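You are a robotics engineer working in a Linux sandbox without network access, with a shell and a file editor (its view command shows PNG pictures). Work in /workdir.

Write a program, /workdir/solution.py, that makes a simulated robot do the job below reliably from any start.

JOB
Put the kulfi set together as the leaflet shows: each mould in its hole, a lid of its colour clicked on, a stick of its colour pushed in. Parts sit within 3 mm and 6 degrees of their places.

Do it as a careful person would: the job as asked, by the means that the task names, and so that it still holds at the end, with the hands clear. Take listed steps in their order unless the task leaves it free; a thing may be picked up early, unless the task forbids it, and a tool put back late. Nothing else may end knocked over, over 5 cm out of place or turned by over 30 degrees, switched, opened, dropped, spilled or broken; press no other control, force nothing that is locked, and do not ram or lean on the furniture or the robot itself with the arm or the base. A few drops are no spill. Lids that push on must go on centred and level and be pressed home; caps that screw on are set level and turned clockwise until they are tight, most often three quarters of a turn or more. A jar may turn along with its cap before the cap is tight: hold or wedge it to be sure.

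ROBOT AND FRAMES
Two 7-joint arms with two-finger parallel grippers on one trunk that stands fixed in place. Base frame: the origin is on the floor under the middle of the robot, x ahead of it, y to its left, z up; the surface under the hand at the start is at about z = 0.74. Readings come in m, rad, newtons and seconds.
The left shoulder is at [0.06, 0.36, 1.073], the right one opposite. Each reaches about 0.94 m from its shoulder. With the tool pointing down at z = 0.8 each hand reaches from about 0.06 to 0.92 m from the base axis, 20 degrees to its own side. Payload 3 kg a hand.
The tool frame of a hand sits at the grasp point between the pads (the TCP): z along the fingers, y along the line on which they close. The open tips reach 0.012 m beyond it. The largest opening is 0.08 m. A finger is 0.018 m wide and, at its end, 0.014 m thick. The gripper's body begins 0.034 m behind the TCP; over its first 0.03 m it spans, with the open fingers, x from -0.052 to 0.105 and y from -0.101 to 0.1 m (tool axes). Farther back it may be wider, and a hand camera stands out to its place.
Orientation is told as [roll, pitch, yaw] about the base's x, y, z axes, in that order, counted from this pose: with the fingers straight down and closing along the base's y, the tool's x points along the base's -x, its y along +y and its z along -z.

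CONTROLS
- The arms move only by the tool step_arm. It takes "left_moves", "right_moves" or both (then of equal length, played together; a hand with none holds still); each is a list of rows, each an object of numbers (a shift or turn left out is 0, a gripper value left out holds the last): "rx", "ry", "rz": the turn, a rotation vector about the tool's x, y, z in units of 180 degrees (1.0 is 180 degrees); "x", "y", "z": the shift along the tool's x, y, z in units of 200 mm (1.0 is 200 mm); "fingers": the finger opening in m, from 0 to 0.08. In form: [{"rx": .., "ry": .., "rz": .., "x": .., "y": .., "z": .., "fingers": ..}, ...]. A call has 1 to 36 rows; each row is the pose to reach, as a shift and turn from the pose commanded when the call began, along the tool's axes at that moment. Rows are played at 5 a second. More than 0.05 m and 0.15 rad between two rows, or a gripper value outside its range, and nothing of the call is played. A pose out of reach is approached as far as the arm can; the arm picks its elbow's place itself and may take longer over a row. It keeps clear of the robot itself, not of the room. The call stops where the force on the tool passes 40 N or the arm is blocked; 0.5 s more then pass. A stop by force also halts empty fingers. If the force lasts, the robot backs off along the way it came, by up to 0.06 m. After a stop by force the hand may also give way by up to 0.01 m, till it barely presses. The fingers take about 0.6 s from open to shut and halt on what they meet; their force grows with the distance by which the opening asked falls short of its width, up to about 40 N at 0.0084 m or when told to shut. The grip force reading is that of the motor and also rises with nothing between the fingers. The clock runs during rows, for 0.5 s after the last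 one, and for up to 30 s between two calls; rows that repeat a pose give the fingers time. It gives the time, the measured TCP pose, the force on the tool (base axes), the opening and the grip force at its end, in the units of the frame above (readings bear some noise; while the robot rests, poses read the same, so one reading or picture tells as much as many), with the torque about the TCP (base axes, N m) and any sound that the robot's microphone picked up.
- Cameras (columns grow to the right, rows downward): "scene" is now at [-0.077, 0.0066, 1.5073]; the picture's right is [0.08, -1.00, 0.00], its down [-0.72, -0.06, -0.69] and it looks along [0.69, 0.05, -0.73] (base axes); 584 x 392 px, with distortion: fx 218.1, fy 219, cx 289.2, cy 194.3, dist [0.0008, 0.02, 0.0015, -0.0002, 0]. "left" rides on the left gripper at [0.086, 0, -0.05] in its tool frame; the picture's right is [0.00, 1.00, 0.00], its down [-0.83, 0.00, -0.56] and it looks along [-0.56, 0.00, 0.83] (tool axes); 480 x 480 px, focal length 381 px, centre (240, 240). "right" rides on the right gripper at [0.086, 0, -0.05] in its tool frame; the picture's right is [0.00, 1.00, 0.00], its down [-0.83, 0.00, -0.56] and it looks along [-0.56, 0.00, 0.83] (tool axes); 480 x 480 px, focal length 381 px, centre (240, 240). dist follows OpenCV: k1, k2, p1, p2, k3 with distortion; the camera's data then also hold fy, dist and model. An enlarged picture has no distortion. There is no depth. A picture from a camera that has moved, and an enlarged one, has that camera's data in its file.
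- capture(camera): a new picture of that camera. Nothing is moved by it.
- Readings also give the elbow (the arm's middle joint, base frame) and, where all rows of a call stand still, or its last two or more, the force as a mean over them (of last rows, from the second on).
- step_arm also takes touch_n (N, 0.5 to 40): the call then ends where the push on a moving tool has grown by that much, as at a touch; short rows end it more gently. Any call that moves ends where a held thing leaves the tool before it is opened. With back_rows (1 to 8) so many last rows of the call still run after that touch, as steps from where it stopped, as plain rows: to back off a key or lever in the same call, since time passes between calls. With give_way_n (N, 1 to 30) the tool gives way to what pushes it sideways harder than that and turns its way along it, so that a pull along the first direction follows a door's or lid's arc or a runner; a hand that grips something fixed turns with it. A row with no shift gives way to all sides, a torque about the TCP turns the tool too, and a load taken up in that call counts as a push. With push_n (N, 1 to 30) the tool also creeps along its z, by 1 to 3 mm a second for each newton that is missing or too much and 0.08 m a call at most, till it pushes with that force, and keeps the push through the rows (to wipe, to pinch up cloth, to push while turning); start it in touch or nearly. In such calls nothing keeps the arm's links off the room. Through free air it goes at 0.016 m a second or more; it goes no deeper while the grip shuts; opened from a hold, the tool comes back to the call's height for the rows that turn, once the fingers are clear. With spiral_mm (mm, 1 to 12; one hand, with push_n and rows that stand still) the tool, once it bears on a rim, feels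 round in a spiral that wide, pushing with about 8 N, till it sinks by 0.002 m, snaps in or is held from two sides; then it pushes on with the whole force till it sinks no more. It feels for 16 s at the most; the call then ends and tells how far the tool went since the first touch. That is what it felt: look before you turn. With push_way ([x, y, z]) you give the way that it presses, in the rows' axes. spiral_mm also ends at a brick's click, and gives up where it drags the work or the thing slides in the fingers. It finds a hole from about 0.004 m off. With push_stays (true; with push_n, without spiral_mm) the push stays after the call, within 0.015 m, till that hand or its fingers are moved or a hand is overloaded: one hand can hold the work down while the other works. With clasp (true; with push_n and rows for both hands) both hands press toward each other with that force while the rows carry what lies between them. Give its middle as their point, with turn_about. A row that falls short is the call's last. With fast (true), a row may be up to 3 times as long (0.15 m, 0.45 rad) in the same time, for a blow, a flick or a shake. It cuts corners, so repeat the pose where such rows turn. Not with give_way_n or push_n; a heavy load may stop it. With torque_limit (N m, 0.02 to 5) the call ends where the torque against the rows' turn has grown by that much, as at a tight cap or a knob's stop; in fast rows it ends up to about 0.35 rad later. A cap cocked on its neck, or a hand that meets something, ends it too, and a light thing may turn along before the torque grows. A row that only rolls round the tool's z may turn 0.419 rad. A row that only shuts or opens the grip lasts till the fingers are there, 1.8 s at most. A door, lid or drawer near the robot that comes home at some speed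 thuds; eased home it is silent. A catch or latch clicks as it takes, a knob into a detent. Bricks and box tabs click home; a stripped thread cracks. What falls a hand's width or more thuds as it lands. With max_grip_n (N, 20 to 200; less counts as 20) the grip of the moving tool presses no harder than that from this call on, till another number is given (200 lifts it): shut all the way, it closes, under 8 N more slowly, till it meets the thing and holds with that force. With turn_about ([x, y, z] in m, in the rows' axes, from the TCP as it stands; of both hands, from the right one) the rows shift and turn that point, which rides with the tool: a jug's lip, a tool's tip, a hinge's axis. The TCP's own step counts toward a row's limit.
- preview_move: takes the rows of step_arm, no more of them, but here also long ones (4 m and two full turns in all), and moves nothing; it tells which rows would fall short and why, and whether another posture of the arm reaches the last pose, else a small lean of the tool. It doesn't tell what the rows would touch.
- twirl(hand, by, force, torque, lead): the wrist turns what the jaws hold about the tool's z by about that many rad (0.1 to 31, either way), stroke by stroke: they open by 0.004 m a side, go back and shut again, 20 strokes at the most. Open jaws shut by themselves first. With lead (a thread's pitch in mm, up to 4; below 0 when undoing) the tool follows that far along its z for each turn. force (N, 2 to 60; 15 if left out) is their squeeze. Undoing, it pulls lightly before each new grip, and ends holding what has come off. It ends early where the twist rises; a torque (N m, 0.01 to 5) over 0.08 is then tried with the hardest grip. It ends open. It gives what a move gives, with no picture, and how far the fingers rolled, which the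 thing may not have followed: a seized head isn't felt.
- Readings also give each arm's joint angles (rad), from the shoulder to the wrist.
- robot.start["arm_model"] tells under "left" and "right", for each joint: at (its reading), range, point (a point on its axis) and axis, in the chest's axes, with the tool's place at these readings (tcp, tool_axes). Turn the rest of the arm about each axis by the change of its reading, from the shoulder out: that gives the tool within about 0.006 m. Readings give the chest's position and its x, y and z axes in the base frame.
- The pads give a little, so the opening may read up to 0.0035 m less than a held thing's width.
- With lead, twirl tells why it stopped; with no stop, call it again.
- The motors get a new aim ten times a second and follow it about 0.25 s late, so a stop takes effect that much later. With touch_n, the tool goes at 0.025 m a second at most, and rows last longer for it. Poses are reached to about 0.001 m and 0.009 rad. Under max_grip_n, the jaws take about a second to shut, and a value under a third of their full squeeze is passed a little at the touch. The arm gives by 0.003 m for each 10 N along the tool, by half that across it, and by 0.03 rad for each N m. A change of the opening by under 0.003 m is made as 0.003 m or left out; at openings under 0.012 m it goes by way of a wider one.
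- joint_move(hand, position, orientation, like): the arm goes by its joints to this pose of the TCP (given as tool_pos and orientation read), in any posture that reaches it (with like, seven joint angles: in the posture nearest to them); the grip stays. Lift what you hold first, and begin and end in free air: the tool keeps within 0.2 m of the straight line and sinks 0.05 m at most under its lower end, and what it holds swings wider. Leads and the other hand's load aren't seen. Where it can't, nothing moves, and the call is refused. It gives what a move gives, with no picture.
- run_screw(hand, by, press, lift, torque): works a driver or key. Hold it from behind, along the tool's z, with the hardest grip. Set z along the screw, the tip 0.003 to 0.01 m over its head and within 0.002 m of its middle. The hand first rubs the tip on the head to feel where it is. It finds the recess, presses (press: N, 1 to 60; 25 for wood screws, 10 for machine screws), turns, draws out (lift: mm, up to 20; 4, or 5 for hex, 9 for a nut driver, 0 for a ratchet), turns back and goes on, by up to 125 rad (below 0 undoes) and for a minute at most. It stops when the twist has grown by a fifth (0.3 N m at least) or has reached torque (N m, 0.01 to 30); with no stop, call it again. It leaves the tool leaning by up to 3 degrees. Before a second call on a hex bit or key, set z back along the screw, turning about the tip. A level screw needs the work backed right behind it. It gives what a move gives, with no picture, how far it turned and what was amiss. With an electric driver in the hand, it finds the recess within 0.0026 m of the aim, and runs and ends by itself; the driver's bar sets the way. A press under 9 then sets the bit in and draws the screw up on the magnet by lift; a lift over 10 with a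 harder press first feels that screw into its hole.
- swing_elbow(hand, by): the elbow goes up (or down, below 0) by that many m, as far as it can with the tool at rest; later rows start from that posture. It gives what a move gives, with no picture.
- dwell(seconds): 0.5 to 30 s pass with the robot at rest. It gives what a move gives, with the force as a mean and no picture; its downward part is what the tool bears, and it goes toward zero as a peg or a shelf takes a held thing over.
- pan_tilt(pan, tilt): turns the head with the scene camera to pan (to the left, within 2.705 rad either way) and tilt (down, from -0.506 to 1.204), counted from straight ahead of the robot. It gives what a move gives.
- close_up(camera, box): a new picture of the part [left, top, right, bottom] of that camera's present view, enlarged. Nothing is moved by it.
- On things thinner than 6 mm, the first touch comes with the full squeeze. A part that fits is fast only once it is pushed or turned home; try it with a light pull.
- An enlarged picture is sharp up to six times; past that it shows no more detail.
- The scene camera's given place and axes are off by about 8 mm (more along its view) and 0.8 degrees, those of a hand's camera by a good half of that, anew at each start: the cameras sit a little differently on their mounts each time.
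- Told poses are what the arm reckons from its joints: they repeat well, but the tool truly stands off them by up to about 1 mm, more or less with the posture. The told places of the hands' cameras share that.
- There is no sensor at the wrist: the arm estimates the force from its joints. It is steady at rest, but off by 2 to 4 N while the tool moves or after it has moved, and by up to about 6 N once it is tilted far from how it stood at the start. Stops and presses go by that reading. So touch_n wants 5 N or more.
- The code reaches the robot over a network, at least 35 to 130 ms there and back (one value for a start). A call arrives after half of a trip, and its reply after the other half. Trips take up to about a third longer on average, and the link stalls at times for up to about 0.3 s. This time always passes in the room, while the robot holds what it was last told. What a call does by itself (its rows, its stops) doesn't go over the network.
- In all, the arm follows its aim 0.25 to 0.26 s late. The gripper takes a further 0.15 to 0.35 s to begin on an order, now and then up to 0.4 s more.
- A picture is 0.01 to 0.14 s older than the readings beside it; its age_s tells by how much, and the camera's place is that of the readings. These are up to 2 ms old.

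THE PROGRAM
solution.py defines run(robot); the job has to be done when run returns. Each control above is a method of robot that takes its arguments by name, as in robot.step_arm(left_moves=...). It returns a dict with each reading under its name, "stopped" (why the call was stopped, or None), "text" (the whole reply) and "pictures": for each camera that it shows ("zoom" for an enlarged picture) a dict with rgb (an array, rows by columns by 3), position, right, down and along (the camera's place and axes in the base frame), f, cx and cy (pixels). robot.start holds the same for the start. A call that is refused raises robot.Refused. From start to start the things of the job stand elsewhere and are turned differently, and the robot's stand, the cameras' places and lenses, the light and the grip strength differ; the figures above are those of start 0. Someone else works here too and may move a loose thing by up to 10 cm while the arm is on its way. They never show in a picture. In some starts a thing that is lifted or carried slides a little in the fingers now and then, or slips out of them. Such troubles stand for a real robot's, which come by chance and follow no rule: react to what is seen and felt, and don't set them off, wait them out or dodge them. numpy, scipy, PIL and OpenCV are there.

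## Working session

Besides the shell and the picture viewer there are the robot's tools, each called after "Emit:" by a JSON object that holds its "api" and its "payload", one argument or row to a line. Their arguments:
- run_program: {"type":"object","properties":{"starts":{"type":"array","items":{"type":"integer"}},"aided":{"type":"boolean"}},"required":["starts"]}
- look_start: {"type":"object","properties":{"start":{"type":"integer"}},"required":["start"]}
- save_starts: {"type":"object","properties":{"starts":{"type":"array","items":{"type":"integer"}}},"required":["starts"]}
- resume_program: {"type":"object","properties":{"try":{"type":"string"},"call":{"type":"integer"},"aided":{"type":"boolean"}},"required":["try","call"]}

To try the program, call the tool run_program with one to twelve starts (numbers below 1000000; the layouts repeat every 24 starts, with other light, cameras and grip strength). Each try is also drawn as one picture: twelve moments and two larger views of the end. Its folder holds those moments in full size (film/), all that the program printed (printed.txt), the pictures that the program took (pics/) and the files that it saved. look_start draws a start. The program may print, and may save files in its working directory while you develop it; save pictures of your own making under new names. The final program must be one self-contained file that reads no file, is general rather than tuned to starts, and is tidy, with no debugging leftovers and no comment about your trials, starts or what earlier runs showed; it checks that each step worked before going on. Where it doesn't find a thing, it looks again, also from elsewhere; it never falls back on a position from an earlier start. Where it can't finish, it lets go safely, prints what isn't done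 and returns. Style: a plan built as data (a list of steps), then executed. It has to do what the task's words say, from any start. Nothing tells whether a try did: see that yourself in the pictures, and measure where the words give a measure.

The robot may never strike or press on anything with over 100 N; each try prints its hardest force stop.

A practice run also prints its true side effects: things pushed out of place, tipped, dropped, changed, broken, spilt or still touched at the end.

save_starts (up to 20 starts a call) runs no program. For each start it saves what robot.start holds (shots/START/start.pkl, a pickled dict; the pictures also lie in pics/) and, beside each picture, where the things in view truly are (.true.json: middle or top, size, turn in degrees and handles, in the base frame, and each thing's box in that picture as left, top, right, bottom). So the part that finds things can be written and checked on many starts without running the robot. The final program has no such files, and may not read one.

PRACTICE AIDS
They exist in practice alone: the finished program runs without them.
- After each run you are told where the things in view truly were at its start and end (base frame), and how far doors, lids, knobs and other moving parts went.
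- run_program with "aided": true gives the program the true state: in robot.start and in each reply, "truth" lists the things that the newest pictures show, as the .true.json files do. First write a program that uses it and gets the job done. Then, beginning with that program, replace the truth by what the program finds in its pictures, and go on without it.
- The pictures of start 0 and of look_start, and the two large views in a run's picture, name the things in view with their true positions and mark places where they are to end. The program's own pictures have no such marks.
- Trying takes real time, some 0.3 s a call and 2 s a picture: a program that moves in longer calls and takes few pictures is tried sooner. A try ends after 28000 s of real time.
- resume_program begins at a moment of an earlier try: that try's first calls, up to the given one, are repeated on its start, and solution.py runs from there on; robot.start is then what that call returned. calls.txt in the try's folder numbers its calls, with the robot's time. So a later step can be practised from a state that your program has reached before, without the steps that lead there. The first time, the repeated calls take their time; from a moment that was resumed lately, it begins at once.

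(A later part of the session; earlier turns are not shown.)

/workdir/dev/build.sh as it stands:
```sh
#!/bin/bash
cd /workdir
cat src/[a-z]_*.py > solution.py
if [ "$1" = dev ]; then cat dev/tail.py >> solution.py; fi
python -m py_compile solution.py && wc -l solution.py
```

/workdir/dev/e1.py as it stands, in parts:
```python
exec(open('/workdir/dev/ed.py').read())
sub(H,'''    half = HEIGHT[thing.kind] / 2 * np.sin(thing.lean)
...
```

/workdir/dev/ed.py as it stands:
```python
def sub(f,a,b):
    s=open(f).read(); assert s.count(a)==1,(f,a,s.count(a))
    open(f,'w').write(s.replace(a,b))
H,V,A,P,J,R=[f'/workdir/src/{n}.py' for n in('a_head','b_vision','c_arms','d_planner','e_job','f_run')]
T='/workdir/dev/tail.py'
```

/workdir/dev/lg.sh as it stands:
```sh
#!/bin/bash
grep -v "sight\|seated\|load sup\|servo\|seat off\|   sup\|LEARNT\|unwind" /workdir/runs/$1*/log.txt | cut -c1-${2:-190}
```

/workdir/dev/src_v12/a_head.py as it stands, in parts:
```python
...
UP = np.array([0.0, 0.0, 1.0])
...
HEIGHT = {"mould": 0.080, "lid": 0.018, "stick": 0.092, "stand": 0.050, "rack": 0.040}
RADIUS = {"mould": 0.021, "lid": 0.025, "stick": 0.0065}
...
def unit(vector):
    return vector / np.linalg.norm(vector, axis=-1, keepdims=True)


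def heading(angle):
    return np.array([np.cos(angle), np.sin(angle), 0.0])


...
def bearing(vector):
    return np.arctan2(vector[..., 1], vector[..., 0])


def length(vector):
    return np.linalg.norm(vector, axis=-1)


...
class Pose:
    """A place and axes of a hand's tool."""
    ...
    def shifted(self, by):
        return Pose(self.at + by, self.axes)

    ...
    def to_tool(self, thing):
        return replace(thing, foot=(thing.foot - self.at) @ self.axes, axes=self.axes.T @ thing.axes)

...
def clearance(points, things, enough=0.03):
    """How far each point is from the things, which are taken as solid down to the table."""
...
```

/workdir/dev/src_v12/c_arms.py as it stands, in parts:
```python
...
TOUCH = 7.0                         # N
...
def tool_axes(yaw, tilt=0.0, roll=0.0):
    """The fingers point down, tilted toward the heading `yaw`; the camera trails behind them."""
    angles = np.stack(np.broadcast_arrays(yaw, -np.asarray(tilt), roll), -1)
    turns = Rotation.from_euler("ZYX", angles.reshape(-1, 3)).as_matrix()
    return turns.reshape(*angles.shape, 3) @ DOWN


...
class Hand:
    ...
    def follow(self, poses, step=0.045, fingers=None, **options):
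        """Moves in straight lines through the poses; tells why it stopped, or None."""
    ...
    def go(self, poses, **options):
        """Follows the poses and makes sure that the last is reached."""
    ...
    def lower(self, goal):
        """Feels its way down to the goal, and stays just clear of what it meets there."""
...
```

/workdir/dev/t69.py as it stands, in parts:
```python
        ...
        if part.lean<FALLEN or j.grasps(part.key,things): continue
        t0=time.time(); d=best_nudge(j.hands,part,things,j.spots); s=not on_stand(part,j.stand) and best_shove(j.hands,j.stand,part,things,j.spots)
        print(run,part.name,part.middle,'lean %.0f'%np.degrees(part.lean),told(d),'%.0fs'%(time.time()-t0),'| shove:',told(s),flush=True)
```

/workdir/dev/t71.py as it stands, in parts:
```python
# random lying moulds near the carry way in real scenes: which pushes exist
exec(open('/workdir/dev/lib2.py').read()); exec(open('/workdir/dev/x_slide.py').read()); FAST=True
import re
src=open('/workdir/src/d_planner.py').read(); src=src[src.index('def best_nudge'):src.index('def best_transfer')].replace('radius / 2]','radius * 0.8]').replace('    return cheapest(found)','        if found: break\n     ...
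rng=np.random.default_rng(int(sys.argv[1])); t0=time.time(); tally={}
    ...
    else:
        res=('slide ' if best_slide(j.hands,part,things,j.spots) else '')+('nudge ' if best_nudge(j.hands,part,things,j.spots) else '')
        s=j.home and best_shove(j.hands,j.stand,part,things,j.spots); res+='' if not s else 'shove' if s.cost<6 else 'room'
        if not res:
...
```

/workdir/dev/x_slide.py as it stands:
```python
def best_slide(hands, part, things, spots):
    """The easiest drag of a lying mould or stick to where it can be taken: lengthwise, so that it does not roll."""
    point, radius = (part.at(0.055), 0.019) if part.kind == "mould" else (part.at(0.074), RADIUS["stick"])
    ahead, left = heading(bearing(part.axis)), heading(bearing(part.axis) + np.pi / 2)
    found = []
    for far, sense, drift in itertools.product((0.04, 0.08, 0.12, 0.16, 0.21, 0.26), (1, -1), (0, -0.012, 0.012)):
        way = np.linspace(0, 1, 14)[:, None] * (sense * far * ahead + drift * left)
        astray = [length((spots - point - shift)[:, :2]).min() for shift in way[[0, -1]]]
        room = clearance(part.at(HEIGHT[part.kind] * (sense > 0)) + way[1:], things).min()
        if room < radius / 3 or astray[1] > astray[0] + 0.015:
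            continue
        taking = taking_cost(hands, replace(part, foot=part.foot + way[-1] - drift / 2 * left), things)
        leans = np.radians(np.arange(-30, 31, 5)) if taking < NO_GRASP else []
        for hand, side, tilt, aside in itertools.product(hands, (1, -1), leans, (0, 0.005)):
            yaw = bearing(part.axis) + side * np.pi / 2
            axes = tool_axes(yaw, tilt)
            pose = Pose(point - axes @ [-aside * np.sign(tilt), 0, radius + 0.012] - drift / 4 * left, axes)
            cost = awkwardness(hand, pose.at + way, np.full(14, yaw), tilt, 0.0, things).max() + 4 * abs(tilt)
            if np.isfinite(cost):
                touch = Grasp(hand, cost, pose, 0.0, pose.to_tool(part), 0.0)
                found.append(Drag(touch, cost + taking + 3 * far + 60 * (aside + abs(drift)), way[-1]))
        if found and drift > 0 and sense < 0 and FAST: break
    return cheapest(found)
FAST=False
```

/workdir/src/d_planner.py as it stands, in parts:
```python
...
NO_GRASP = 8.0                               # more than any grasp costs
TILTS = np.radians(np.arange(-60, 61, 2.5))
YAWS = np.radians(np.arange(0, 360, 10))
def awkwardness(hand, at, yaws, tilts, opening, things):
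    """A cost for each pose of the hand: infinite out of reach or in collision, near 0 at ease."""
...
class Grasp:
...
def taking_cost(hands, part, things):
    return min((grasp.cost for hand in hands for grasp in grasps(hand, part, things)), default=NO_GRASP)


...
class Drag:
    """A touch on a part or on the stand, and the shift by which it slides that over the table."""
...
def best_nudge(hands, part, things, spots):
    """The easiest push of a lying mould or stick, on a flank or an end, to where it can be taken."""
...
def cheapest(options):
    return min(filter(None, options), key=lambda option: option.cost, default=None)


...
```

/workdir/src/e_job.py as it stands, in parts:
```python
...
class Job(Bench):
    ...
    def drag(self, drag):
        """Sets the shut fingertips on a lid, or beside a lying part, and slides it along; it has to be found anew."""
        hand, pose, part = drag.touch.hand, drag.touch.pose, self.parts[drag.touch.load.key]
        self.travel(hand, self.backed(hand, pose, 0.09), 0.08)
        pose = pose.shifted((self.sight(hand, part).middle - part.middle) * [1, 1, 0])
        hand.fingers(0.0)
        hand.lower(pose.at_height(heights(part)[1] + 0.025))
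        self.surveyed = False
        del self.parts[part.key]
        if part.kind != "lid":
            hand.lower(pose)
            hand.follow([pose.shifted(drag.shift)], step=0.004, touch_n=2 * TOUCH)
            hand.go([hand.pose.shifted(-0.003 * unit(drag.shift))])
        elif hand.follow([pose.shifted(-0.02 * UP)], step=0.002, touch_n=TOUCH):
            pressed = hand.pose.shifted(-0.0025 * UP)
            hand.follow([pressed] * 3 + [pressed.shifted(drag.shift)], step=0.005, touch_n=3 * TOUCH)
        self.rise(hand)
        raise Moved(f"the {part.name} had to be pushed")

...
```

```bash
cd /workdir; cat > /tmp/e6.py <<'EOF'
exec(open('/workdir/dev/ed.py').read())
s=open(P).read(); a=s.index('def best_nudge'); b=s.index('def best_transfer')
open(P,'w').write(s[:a]+'''def best_slide(hands, part, things, spots):
    """The easiest drag of a lying mould or stick to where it can be taken: lengthwise, so that it does not roll."""
    height, radius = (0.055, 0.019) if part.kind == "mould" else (0.074, RADIUS["stick"])
    top, ahead = part.at(height) + radius * UP, heading(bearing(part.axis))
    left = np.cross(UP, ahead)
    yaws, tilts, asides = np.reshape(np.meshgrid(bearing(ahead) + YAWS[::3], TILTS[::2], (0, -0.005, 0.005)), (3, -1))
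    axes = tool_axes(yaws, tilts)
    at = top + asides[:, None] * left - 0.012 * axes[..., 2]
    slopes = np.abs(axes[..., 2] @ left) * (np.abs(axes[..., 1] @ ahead) > 0.8)   # these squeeze it out sideways
    risks = 4 * slopes + 60 * np.abs(asides)
    starts = [np.argsort(awkwardness(hand, at, yaws, tilts, 0.0, things) + risks)[:60] for hand in hands]
    found = []
    for far, sense, drift in itertools.product((0.04, 0.08, 0.12, 0.16, 0.21, 0.26), (1, -1), (0, -0.012, 0.012)):
        way = np.linspace(0, 1, 12)[:, None] * (sense * far * ahead + drift * left)
        astray = [length((spots - top - shift)[:, :2]).min() for shift in way[[0, -1]]]
        room = clearance(part.at(HEIGHT[part.kind] * (sense > 0)) + way[1:], things).min()
        if room < radius / 3 or astray[1] > astray[0] + 0.015:
            continue
        taking = taking_cost(hands, replace(part, foot=part.foot + way[-1] - drift / 2 * left), things)
        for hand, some in zip(hands, starts) if taking < NO_GRASP else []:
            costs = risks[some] + np.max([awkwardness(hand, at[some] + shift, yaws[some], tilts[some], 0.0, things)
                                          for shift in way], axis=0)
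            if np.isfinite(costs.min()):
                pose = Pose(at[some[costs.argmin()]], axes[some[costs.argmin()]])
                touch = Grasp(hand, costs.min(), pose, 0.0, pose.to_tool(part), 0.0)
                found.append(Drag(touch, touch.cost + taking + 3 * far + 60 * abs(drift), way[-1]))
    return cheapest(found)


'''+s[b:])
sub(J,'''        """Sets the shut fingertips on a lid, or beside a lying part, and slides it along; it has to be found anew."""''','''        """Sets the shut fingertips on a part and slides it along; it has to be found anew."""''')
sub(J,'''        if part.kind != "lid":
            hand.lower(pose)
            hand.follow([pose.shifted(drag.shift)], step=0.004, touch_n=2 * TOUCH)
            hand.go([hand.pose.shifted(-0.003 * unit(drag.shift))])
        elif hand.follow([pose.shifted(-0.02 * UP)], step=0.002, touch_n=TOUCH):
''','''        if hand.follow([pose.shifted(-0.02 * UP)], step=0.002, touch_n=TOUCH):
''')
sub(J,'best_nudge','best_slide')
sub('/workdir/dev/t69.py',"d=best_nudge(","d=best_slide(")
f='/workdir/dev/t71.py'
sub(f,"; exec(open('/workdir/dev/x_slide.py').read()); FAST=True","")
sub(f,"""src=src[src.index('def best_nudge'):src.index('def best_transfer')].replace('radius / 2]','radius * 0.8]').replace(""","""src=src[src.index('def best_slide'):src.index('def best_transfer')].replace(""")
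sub(f,"""+('nudge ' if best_nudge(j.hands,part,things,j.spots) else '')""","")
sub(f,"s=j.home and best_shove","s=not res and j.home and best_shove")
EOF
python /tmp/e6.py; dev/build.sh dev; awk 'length>120' src/*.py; (timeout 560 python dev/t71.py 1 > /tmp/a1.txt 2>&1 &) ; timeout 500 python dev/t69.py 056 050_start168 050_start171 050_start173 050_start175 050_start178 050_start182 | cut -d'|' -f1; sleep 1; wait; while pgrep -f t71.py >/dev/null; do sleep 3; done; cut -c1-200 /tmp/a1.txt
```

```text
2157 solution.py
056 green mould [0.7  0.19 0.76] lean 84 None 2s 
050_start168 green stick [0.72 0.1  0.8 ] lean 92 None 10s 
050_start168 red stick [0.59 0.2  0.75] lean 91 left cost 1.4 (touch 1.0) yaw -110 tilt 20 by [0.09 0.08 0.  ] 15s 
050_start171 purple stick [ 0.55 -0.04  0.75] lean 92 right cost 2.9 (touch 1.5) yaw 21 tilt -0 by [-0.02 -0.21 -0.  ] 14s 
050_start173 yellow stick [0.55 0.05 0.75] lean 90 None 14s 
050_start173 green stick [ 0.54 -0.02  0.75] lean 88 None 13s 
050_start173 blue stick [0.71 0.04 0.8 ] lean 94 None 10s 
050_start175 green stick [ 0.56 -0.08  0.75] lean 90 right cost 0.8 (touch 0.5) yaw 74 tilt 20 by [ 0.02 -0.08  0.  ] 13s 
050_start175 pink stick [0.58 0.03 0.75] lean 90 None 12s 
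050_start175 yellow stick [0.68 0.09 0.77] lean 45 None 11s 
050_start178 yellow stick [0.56 0.06 0.75] lean 89 None 18s 
050_start182 red stick [0.66 0.03 0.8 ] lean 89 None 0s 
050_start182 blue stick [0.58 0.11 0.75] lean 91 left cost 1.5 (touch 1.2) yaw -84 tilt 20 by [0.03 0.07 0.  ] 15s 
047_start102 66 4 [0.76 0.13 0.76] [ 0.66 -0.75  0.1 ] none rack 200 stand 52
049_start157 44 1 [ 0.61 -0.08  0.76] [-0.99  0.    0.1 ] none rack 62 stand 36
047_start113 52 0 [0.59 0.15 0.76] [0.7  0.71 0.1 ] none rack 90 stand 20
049_start139 46 2 [0.48 0.25 0.76] [0.82 0.56 0.1 ] none (free without loose moulds) rack 54 stand 168
049_start147 38 1 [0.71 0.23 0.76] [-0.95 -0.31  0.1 ] none (free without loose moulds) rack 187 stand 79
047_start107 76 3 [0.83 0.07 0.76] [ 0.14 -0.98  0.1 ] none rack 198 stand 35
049_start139 45 2 [0.48 0.19 0.76] [-0.78 -0.61  0.1 ] none rack 18 stand 140
047_start107 68 2 [0.75 0.16 0.76] [-0.78 -0.62  0.1 ] none (free without loose moulds) rack 122 stand 70
049_start158 45 2 [0.82 0.08 0.76] [0.9  0.43 0.1 ] none rack 200 stand 81
047_start107 55 0 [0.89 0.05 0.76] [-0.58  0.81  0.1 ] none rack 200 stand 96
049_start165 50 0 [0.58 0.38 0.76] [0.93 0.34 0.1 ] none rack 27 stand 200
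047_start100 52 3 [0.49 0.11 0.76] [ 0.97 -0.23  0.1 ] none rack 47 stand 130
047_start107 54 0 [0.81 0.24 0.76] [ 0.99 -0.12  0.1 ] none (free without loose moulds) rack 188 stand 148
047_start107 69 2 [0.6  0.16 0.76] [ 0.99 -0.08  0.1 ] none rack 0 stand 91
049_start143 32 0 [0.59 0.17 0.76] [0.99 0.13 0.1 ] none (free without loose moulds) rack 23 stand 77
049_start141 64 2 [0.68 0.19 0.76] [ 0.07 -0.99  0.1 ] none rack 30 stand 85
049_start143 67 5 [0.68 0.15 0.76] [-0.99 -0.11  0.1 ] none rack 76 stand 38
049_start139 32 0 [0.56 0.19 0.76] [-0.21  0.97  0.1 ] none rack 4 stand 67
049_start140 84 3 [0.55 0.12 0.76] [-0.99  0.08  0.1 ] none rack 0 stand 42
047_start113 52 0 [0.57 0.06 0.76] [0.98 0.16 0.1 ] none rack 61 stand 45
049_start142 38 1 [0.64 0.17 0.76] [-0.38  0.92  0.1 ] none (free without loose moulds) rack 137 stand 118
047_start97 38 1 [0.69 0.14 0.76] [-0.99 -0.09  0.1 ] none rack 66 stand 10
049_start147 39 1 [0.71 0.24 0.76] [-0.64  0.76  0.1 ] none (free without loose moulds) rack 194 stand 89
049_start136 71 4 [0.95 0.42 0.76] [ 0.13 -0.99  0.1 ] none rack 200 stand 200
047_start102 38 0 [0.83 0.01 0.76] [-0.69  0.72  0.1 ] none rack 200 stand 51
049_start158 46 2 [0.73 0.15 0.76] [ 0.82 -0.56  0.1 ] none rack 170 stand 17
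049_start141 78 4 [0.94 0.32 0.76] [-0.99 -0.07  0.1 ] none (free without loose moulds) rack 200 stand 200
049_start138 31 0 [0.79 0.01 0.76] [0.46 0.88 0.1 ] none rack 200 stand 64
049_start141 49 0 [ 0.88 -0.    0.76] [-0.36 -0.93  0.1 ] none rack 200 stand 67
049_start141 71 3 [0.61 0.3  0.76] [0.99 0.06 0.1 ] none rack 0 stand 200
049_start165 49 0 [0.66 0.08 0.76] [-0.44 -0.89  0.1 ] none rack 11 stand 53
049_start142 39 1 [0.8  0.07 0.76] [-0.99 -0.01  0.1 ] none rack 200 stand 65
049_start165 50 0 [0.71 0.44 0.76] [ 0.91 -0.4   0.1 ] none (free without loose moulds) rack 106 stand 200
047_start117 50 0 [0.61 0.3  0.76] [ 0.99 -0.07  0.1 ] none rack 0 stand 190
049_start142 46 2 [0.53 0.21 0.76] [ 0.81 -0.57  0.1 ] none (free without loose moulds) rack 133 stand 200
049_start142 53 3 [0.62 0.19 0.76] [-0.88  0.47  0.1 ] none (free without loose moulds) rack 136 stand 145
049_start143 66 5 [0.61 0.15 0.76] [ 0.82 -0.56  0.1 ] none rack 7 stand 50
047_start97 80 4 [0.81 0.09 0.76] [ 0.35 -0.93  0.1 ] none rack 184 stand 0
049_start136 43 0 [0.79 0.12 0.76] [-0.58  0.81  0.1 ] none rack 166 stand 4
049_start141 50 0 [0.72 0.3  0.76] [-0.98 -0.14  0.1 ] none (free without loose moulds) rack 79 stand 189
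049_start143 38 1 [0.78 0.13 0.76] [-0.79  0.61  0.1 ] none rack 176 stand 15
047_start107 69 2 [0.7  0.25 0.76] [ 0.2  -0.97  0.1 ] none (free without loose moulds) rack 83 stand 162
049_start139 31 0 [0.55 0.29 0.76] [-0.14 -0.99  0.1 ] none (free without loose moulds) rack 97 stand 158
047_start113 59 1 [0.69 0.21 0.76] [-0.64 -0.76  0.1 ] none rack 200 stand 49
047_start113 65 2 [0.69 0.35 0.76] [0.99 0.06 0.1 ] none (free without loose moulds) rack 200 stand 188
049_start140 44 1 [0.73 0.16 0.76] [ 0.71 -0.7   0.1 ] none rack 149 stand 13
049_start136 57 2 [0.51 0.1  0.76] [ 0.45 -0.89  0.1 ] none rack 59 stand 137
049_start142 39 1 [0.78 0.06 0.76] [ 0.96 -0.25  0.1 ] none rack 200 stand 38
047_start113 52 0 [0.56 0.07 0.76] [0.76 0.64 0.1 ] none rack 48 stand 58
049_start140 84 3 [0.49 0.24 0.76] [ 0.46 -0.88  0.1 ] none rack 39 stand 168
047_start108 61 0 [0.71 0.15 0.76] [0.45 0.89 0.1 ] none (free without loose moulds) rack 166 stand 57
049_start145 38 1 [0.58 0.16 0.76] [-0.97  0.23  0.1 ] none (free without loose moulds) rack 39 stand 98
047_start107 55 0 [0.84 0.07 0.76] [0.31 0.95 0.1 ] none rack 200 stand 48
047_start107 62 1 [0.73 0.3  0.76] [0.61 0.79 0.1 ] none (free without loose moulds) rack 134 stand 200
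049_start158 32 0 [0.77 0.12 0.76] [-0.98  0.16  0.1 ] none rack 200 stand 47
049_start145 31 0 [0.73 0.17 0.76] [ 0.54 -0.84  0.1 ] none rack 122 stand 54
049_start141 49 0 [0.71 0.16 0.76] [-0.6   0.79  0.1 ] none rack 60 stand 48
047_start109 37 0 [0.57 0.39 0.76] [ 0.85 -0.51  0.1 ] none (free without loose moulds) rack 200 stand 200
{'grasp': 423, 'none': 39, 'slide ': 212, 'none (free without loose moulds)': 19, 'room': 4, 'shove': 3}
```

```bash
cd /workdir; dev/build.sh dev; cat >> solution.py <<'EOF'

_mp3 = make_plan
def make_plan(colours):
    return [s for s in _mp3(colours) if s.part[:1] == ('mould',)]
EOF
```

```text
2157 solution.py
```

Emit:
{"api": "resume_program", "payload": {
  "try": "055_start213",
  "call": 162,
  "aided": true
}}

```text
start 213: the program ran to its end; ended at 794 s after 267 calls; force stops 0; side effects: none; picture: runs/057_start213/film.png
truly, at the start (base frame, m): kulfi stand middle [0.826, 0.119, 0.765], turned -6.0 degrees; red mould middle [0.601, 0.44, 0.78], turned 107.0 degrees; red stick middle [0.62, 0.192, 0.791], turned -87.0 degrees; yellow mould middle [0.785, 0.295, 0.78], turned 136.0 degrees; yellow stick middle [0.613, 0.326, 0.791], turned -87.0 degrees; green mould middle [0.678, 0.511, 0.78], turned 107.0 degrees; green stick middle [0.623, 0.147, 0.791], turned -87.0 degrees; blue mould middle [0.888, 0.278, 0.78], turned -178.0 degrees; blue stick middle [0.618, 0.237, 0.791], turned -87.0 degrees; pink mould middle [0.907, 0.416, 0.78], turned 166.0 degrees; pink stick middle [0.625, 0.102, 0.791], turned -87.0 degrees; purple mould middle [0.7, 0.432, 0.78], turned 159.0 degrees; purple stick middle [0.616, 0.282, 0.791], turned -87.0 degrees; red lid middle [0.647, -0.183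, 0.749], turned 94.0 degrees; yellow lid middle [0.676, -0.084, 0.749], turned 68.0 degrees; green lid middle [0.64, 0.014, 0.749], turned 121.0 degrees
truly, at the end (base frame, m): kulfi stand middle [0.724, -0.015, 0.765], turned 64.0 degrees; red mould middle [0.785, 0.033, 0.788], turned 76.0 degrees; red stick middle [0.619, 0.191, 0.791], turned -87.0 degrees; yellow mould middle [0.754, -0.03, 0.788], turned 126.0 degrees; yellow stick middle [0.613, 0.326, 0.791], turned -87.0 degrees; green mould middle [0.724, -0.094, 0.788], turned -124.0 degrees; green stick middle [0.622, 0.147, 0.791], turned -87.0 degrees; blue mould middle [0.723, 0.064, 0.788], turned 124.0 degrees; blue stick middle [0.617, 0.236, 0.791], turned -87.0 degrees; pink mould middle [0.692, 0.001, 0.788], turned 86.0 degrees; pink stick middle [0.624, 0.104, 0.791], turned -87.0 degrees; purple mould middle [0.662, -0.063, 0.788], turned 115.0 degrees; purple stick middle [0.616, 0.281, 0.791], turned -87.0 degrees; red lid middle [0.647, -0.183, 0.749], turned 94.0 degrees; yellow lid middle [0.739, -0.332, 0.749], turned 2.0 degrees; green lid middle [0.618, -0.299, 0.749], turned 96.0 degrees
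[794s p103] !! END cpu 69 home 6
```

```bash
cd /workdir; dev/lg.sh 057 | grep -v "INSERT\|stop touch"
```

```text
[399s p24] FIND ALL
[449s p36] !! SEARCH ('mould', 'green') ('sup 0.94 lean 84', array([ 773.4, -115.3,  757.9]), 'err[ 1.4 -2.3  0.9]', 84)
[449s p36]    found; weak [('wood rack', 0.66)] missing [] home 0
[449s p36] !!  DRAG green mould right cost 0.5 yaw -19 tilt -0 [ 773.4 -115.3  757.9] by [-12.9 -37.9   0. ]
[473s p37] !! fit the green mould: the green mould had to be pushed
[510s p49] FIND ALL
[535s p55] !! SEARCH ('mould', 'green') ('sup 0.96 lean 85', array([ 764.4, -140.7,  757.3]), 'err[ 1.4 -1.7  0.3]', 84)
[535s p55]    found; weak [] missing [] home 0
[535s p55] PICK green mould right cost 1.81 w 42 at [ 777.3 -103.   753.6] lean 85 yaw 71 tilt 32
[554s p59]  PUT cost 4.11 [639.9  26.9 765. ] lean 92 yaw 10 tilt 25
[574s p61] PICK green mould right cost 1.30 w 42 at [639.   23.  763.2] lean 91 yaw -172 tilt -45
[617s p68] PICK yellow mould left cost 0.06 w 42 at [784.8 295.  740. ] lean 0 yaw -50 tilt 10
[661s p75] PICK red mould left cost 0.06 w 42 at [600.3 439.4 740. ] lean 0 yaw -40 tilt 10
[695s p82] PICK purple mould left cost 0.00 w 42 at [699.6 431.7 740. ] lean 0 yaw -40 tilt -0
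[726s p89] PICK pink mould left cost 0.46 w 42 at [906.8 416.5 740. ] lean 0 yaw 0 tilt 25
[758s p96] PICK blue mould left cost 0.26 w 42 at [887.9 277.8 740. ] lean 0 yaw -10 tilt 20
[794s p103] !! The kulfi set is put together.
[794s p103] !! END cpu 69 home 6
```

```bash
cd /workdir; ls; ls dev | head -150; wc -l src/*.py; cat dev/build.sh; cat dev/lg.sh
```

```text
__pycache__
dev
pics
runs
shots
solution.py
src
start0
a1.py
bases.pkl
brief.py
build.sh
chaos.py
common.py
d_planner_slide.py
e1.py
ed.py
ends.py
fails.py
lg.sh
lib.py
lib2.py
m.png
m0.png
m1.png
m2.png
m3.png
m4.png
m5.png
mont.py
mont2.py
multi.py
o1.txt
o2.txt
resume.py
sheet.py
show.py
solution_v10.py
solution_v12.py
src_v10
src_v11
src_v12
src_v2
src_v3
src_v4
src_v5
src_v6
src_v7
src_v8
src_v9
t1.py
t10.py
t11.py
t12.py
t13.py
t14.py
t15.py
t16.py
t17.py
t18.py
t19.py
t2.py
t20.py
t21.py
t22.py
t23.py
t24.py
t25.py
t26.py
t27.py
t28.py
t29.py
t3.py
t30.py
t31.py
t32.py
t33.py
t34.py
t35.py
t36.py
t37.py
t38.py
t39.py
t4.py
t40.py
t41.py
t42.py
t43.py
t44.py
t45.py
t46.py
t47.py
t48.py
t49.py
t5.py
t50.py
t51.py
t52.py
t53.py
t54.py
t55.py
t56.py
t57.py
t58.py
t59.py
t6.py
t60.py
t61.py
t62.py
t63.py
t64.py
t65.py
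t66.py
t67.py
t68.py
t69.py
t7.py
t70.py
t71.py
t8.py
t9.py
tail.py
truth.txt
v.png
x_one.py
x_slide.py
x_tmp.py
   252 src/a_head.py
   607 src/b_vision.py
   228 src/c_arms.py
   305 src/d_planner.py
   604 src/e_job.py
    66 src/f_run.py
  2062 total
#!/bin/bash
cd /workdir
cat src/[a-z]_*.py > solution.py
if [ "$1" = dev ]; then cat dev/tail.py >> solution.py; fi
python -m py_compile solution.py && wc -l solution.py
#!/bin/bash
grep -v "sight\|seated\|load sup\|servo\|seat off\|   sup\|LEARNT\|unwind" /workdir/runs/$1*/log.txt | cut -c1-${2:-190}
```

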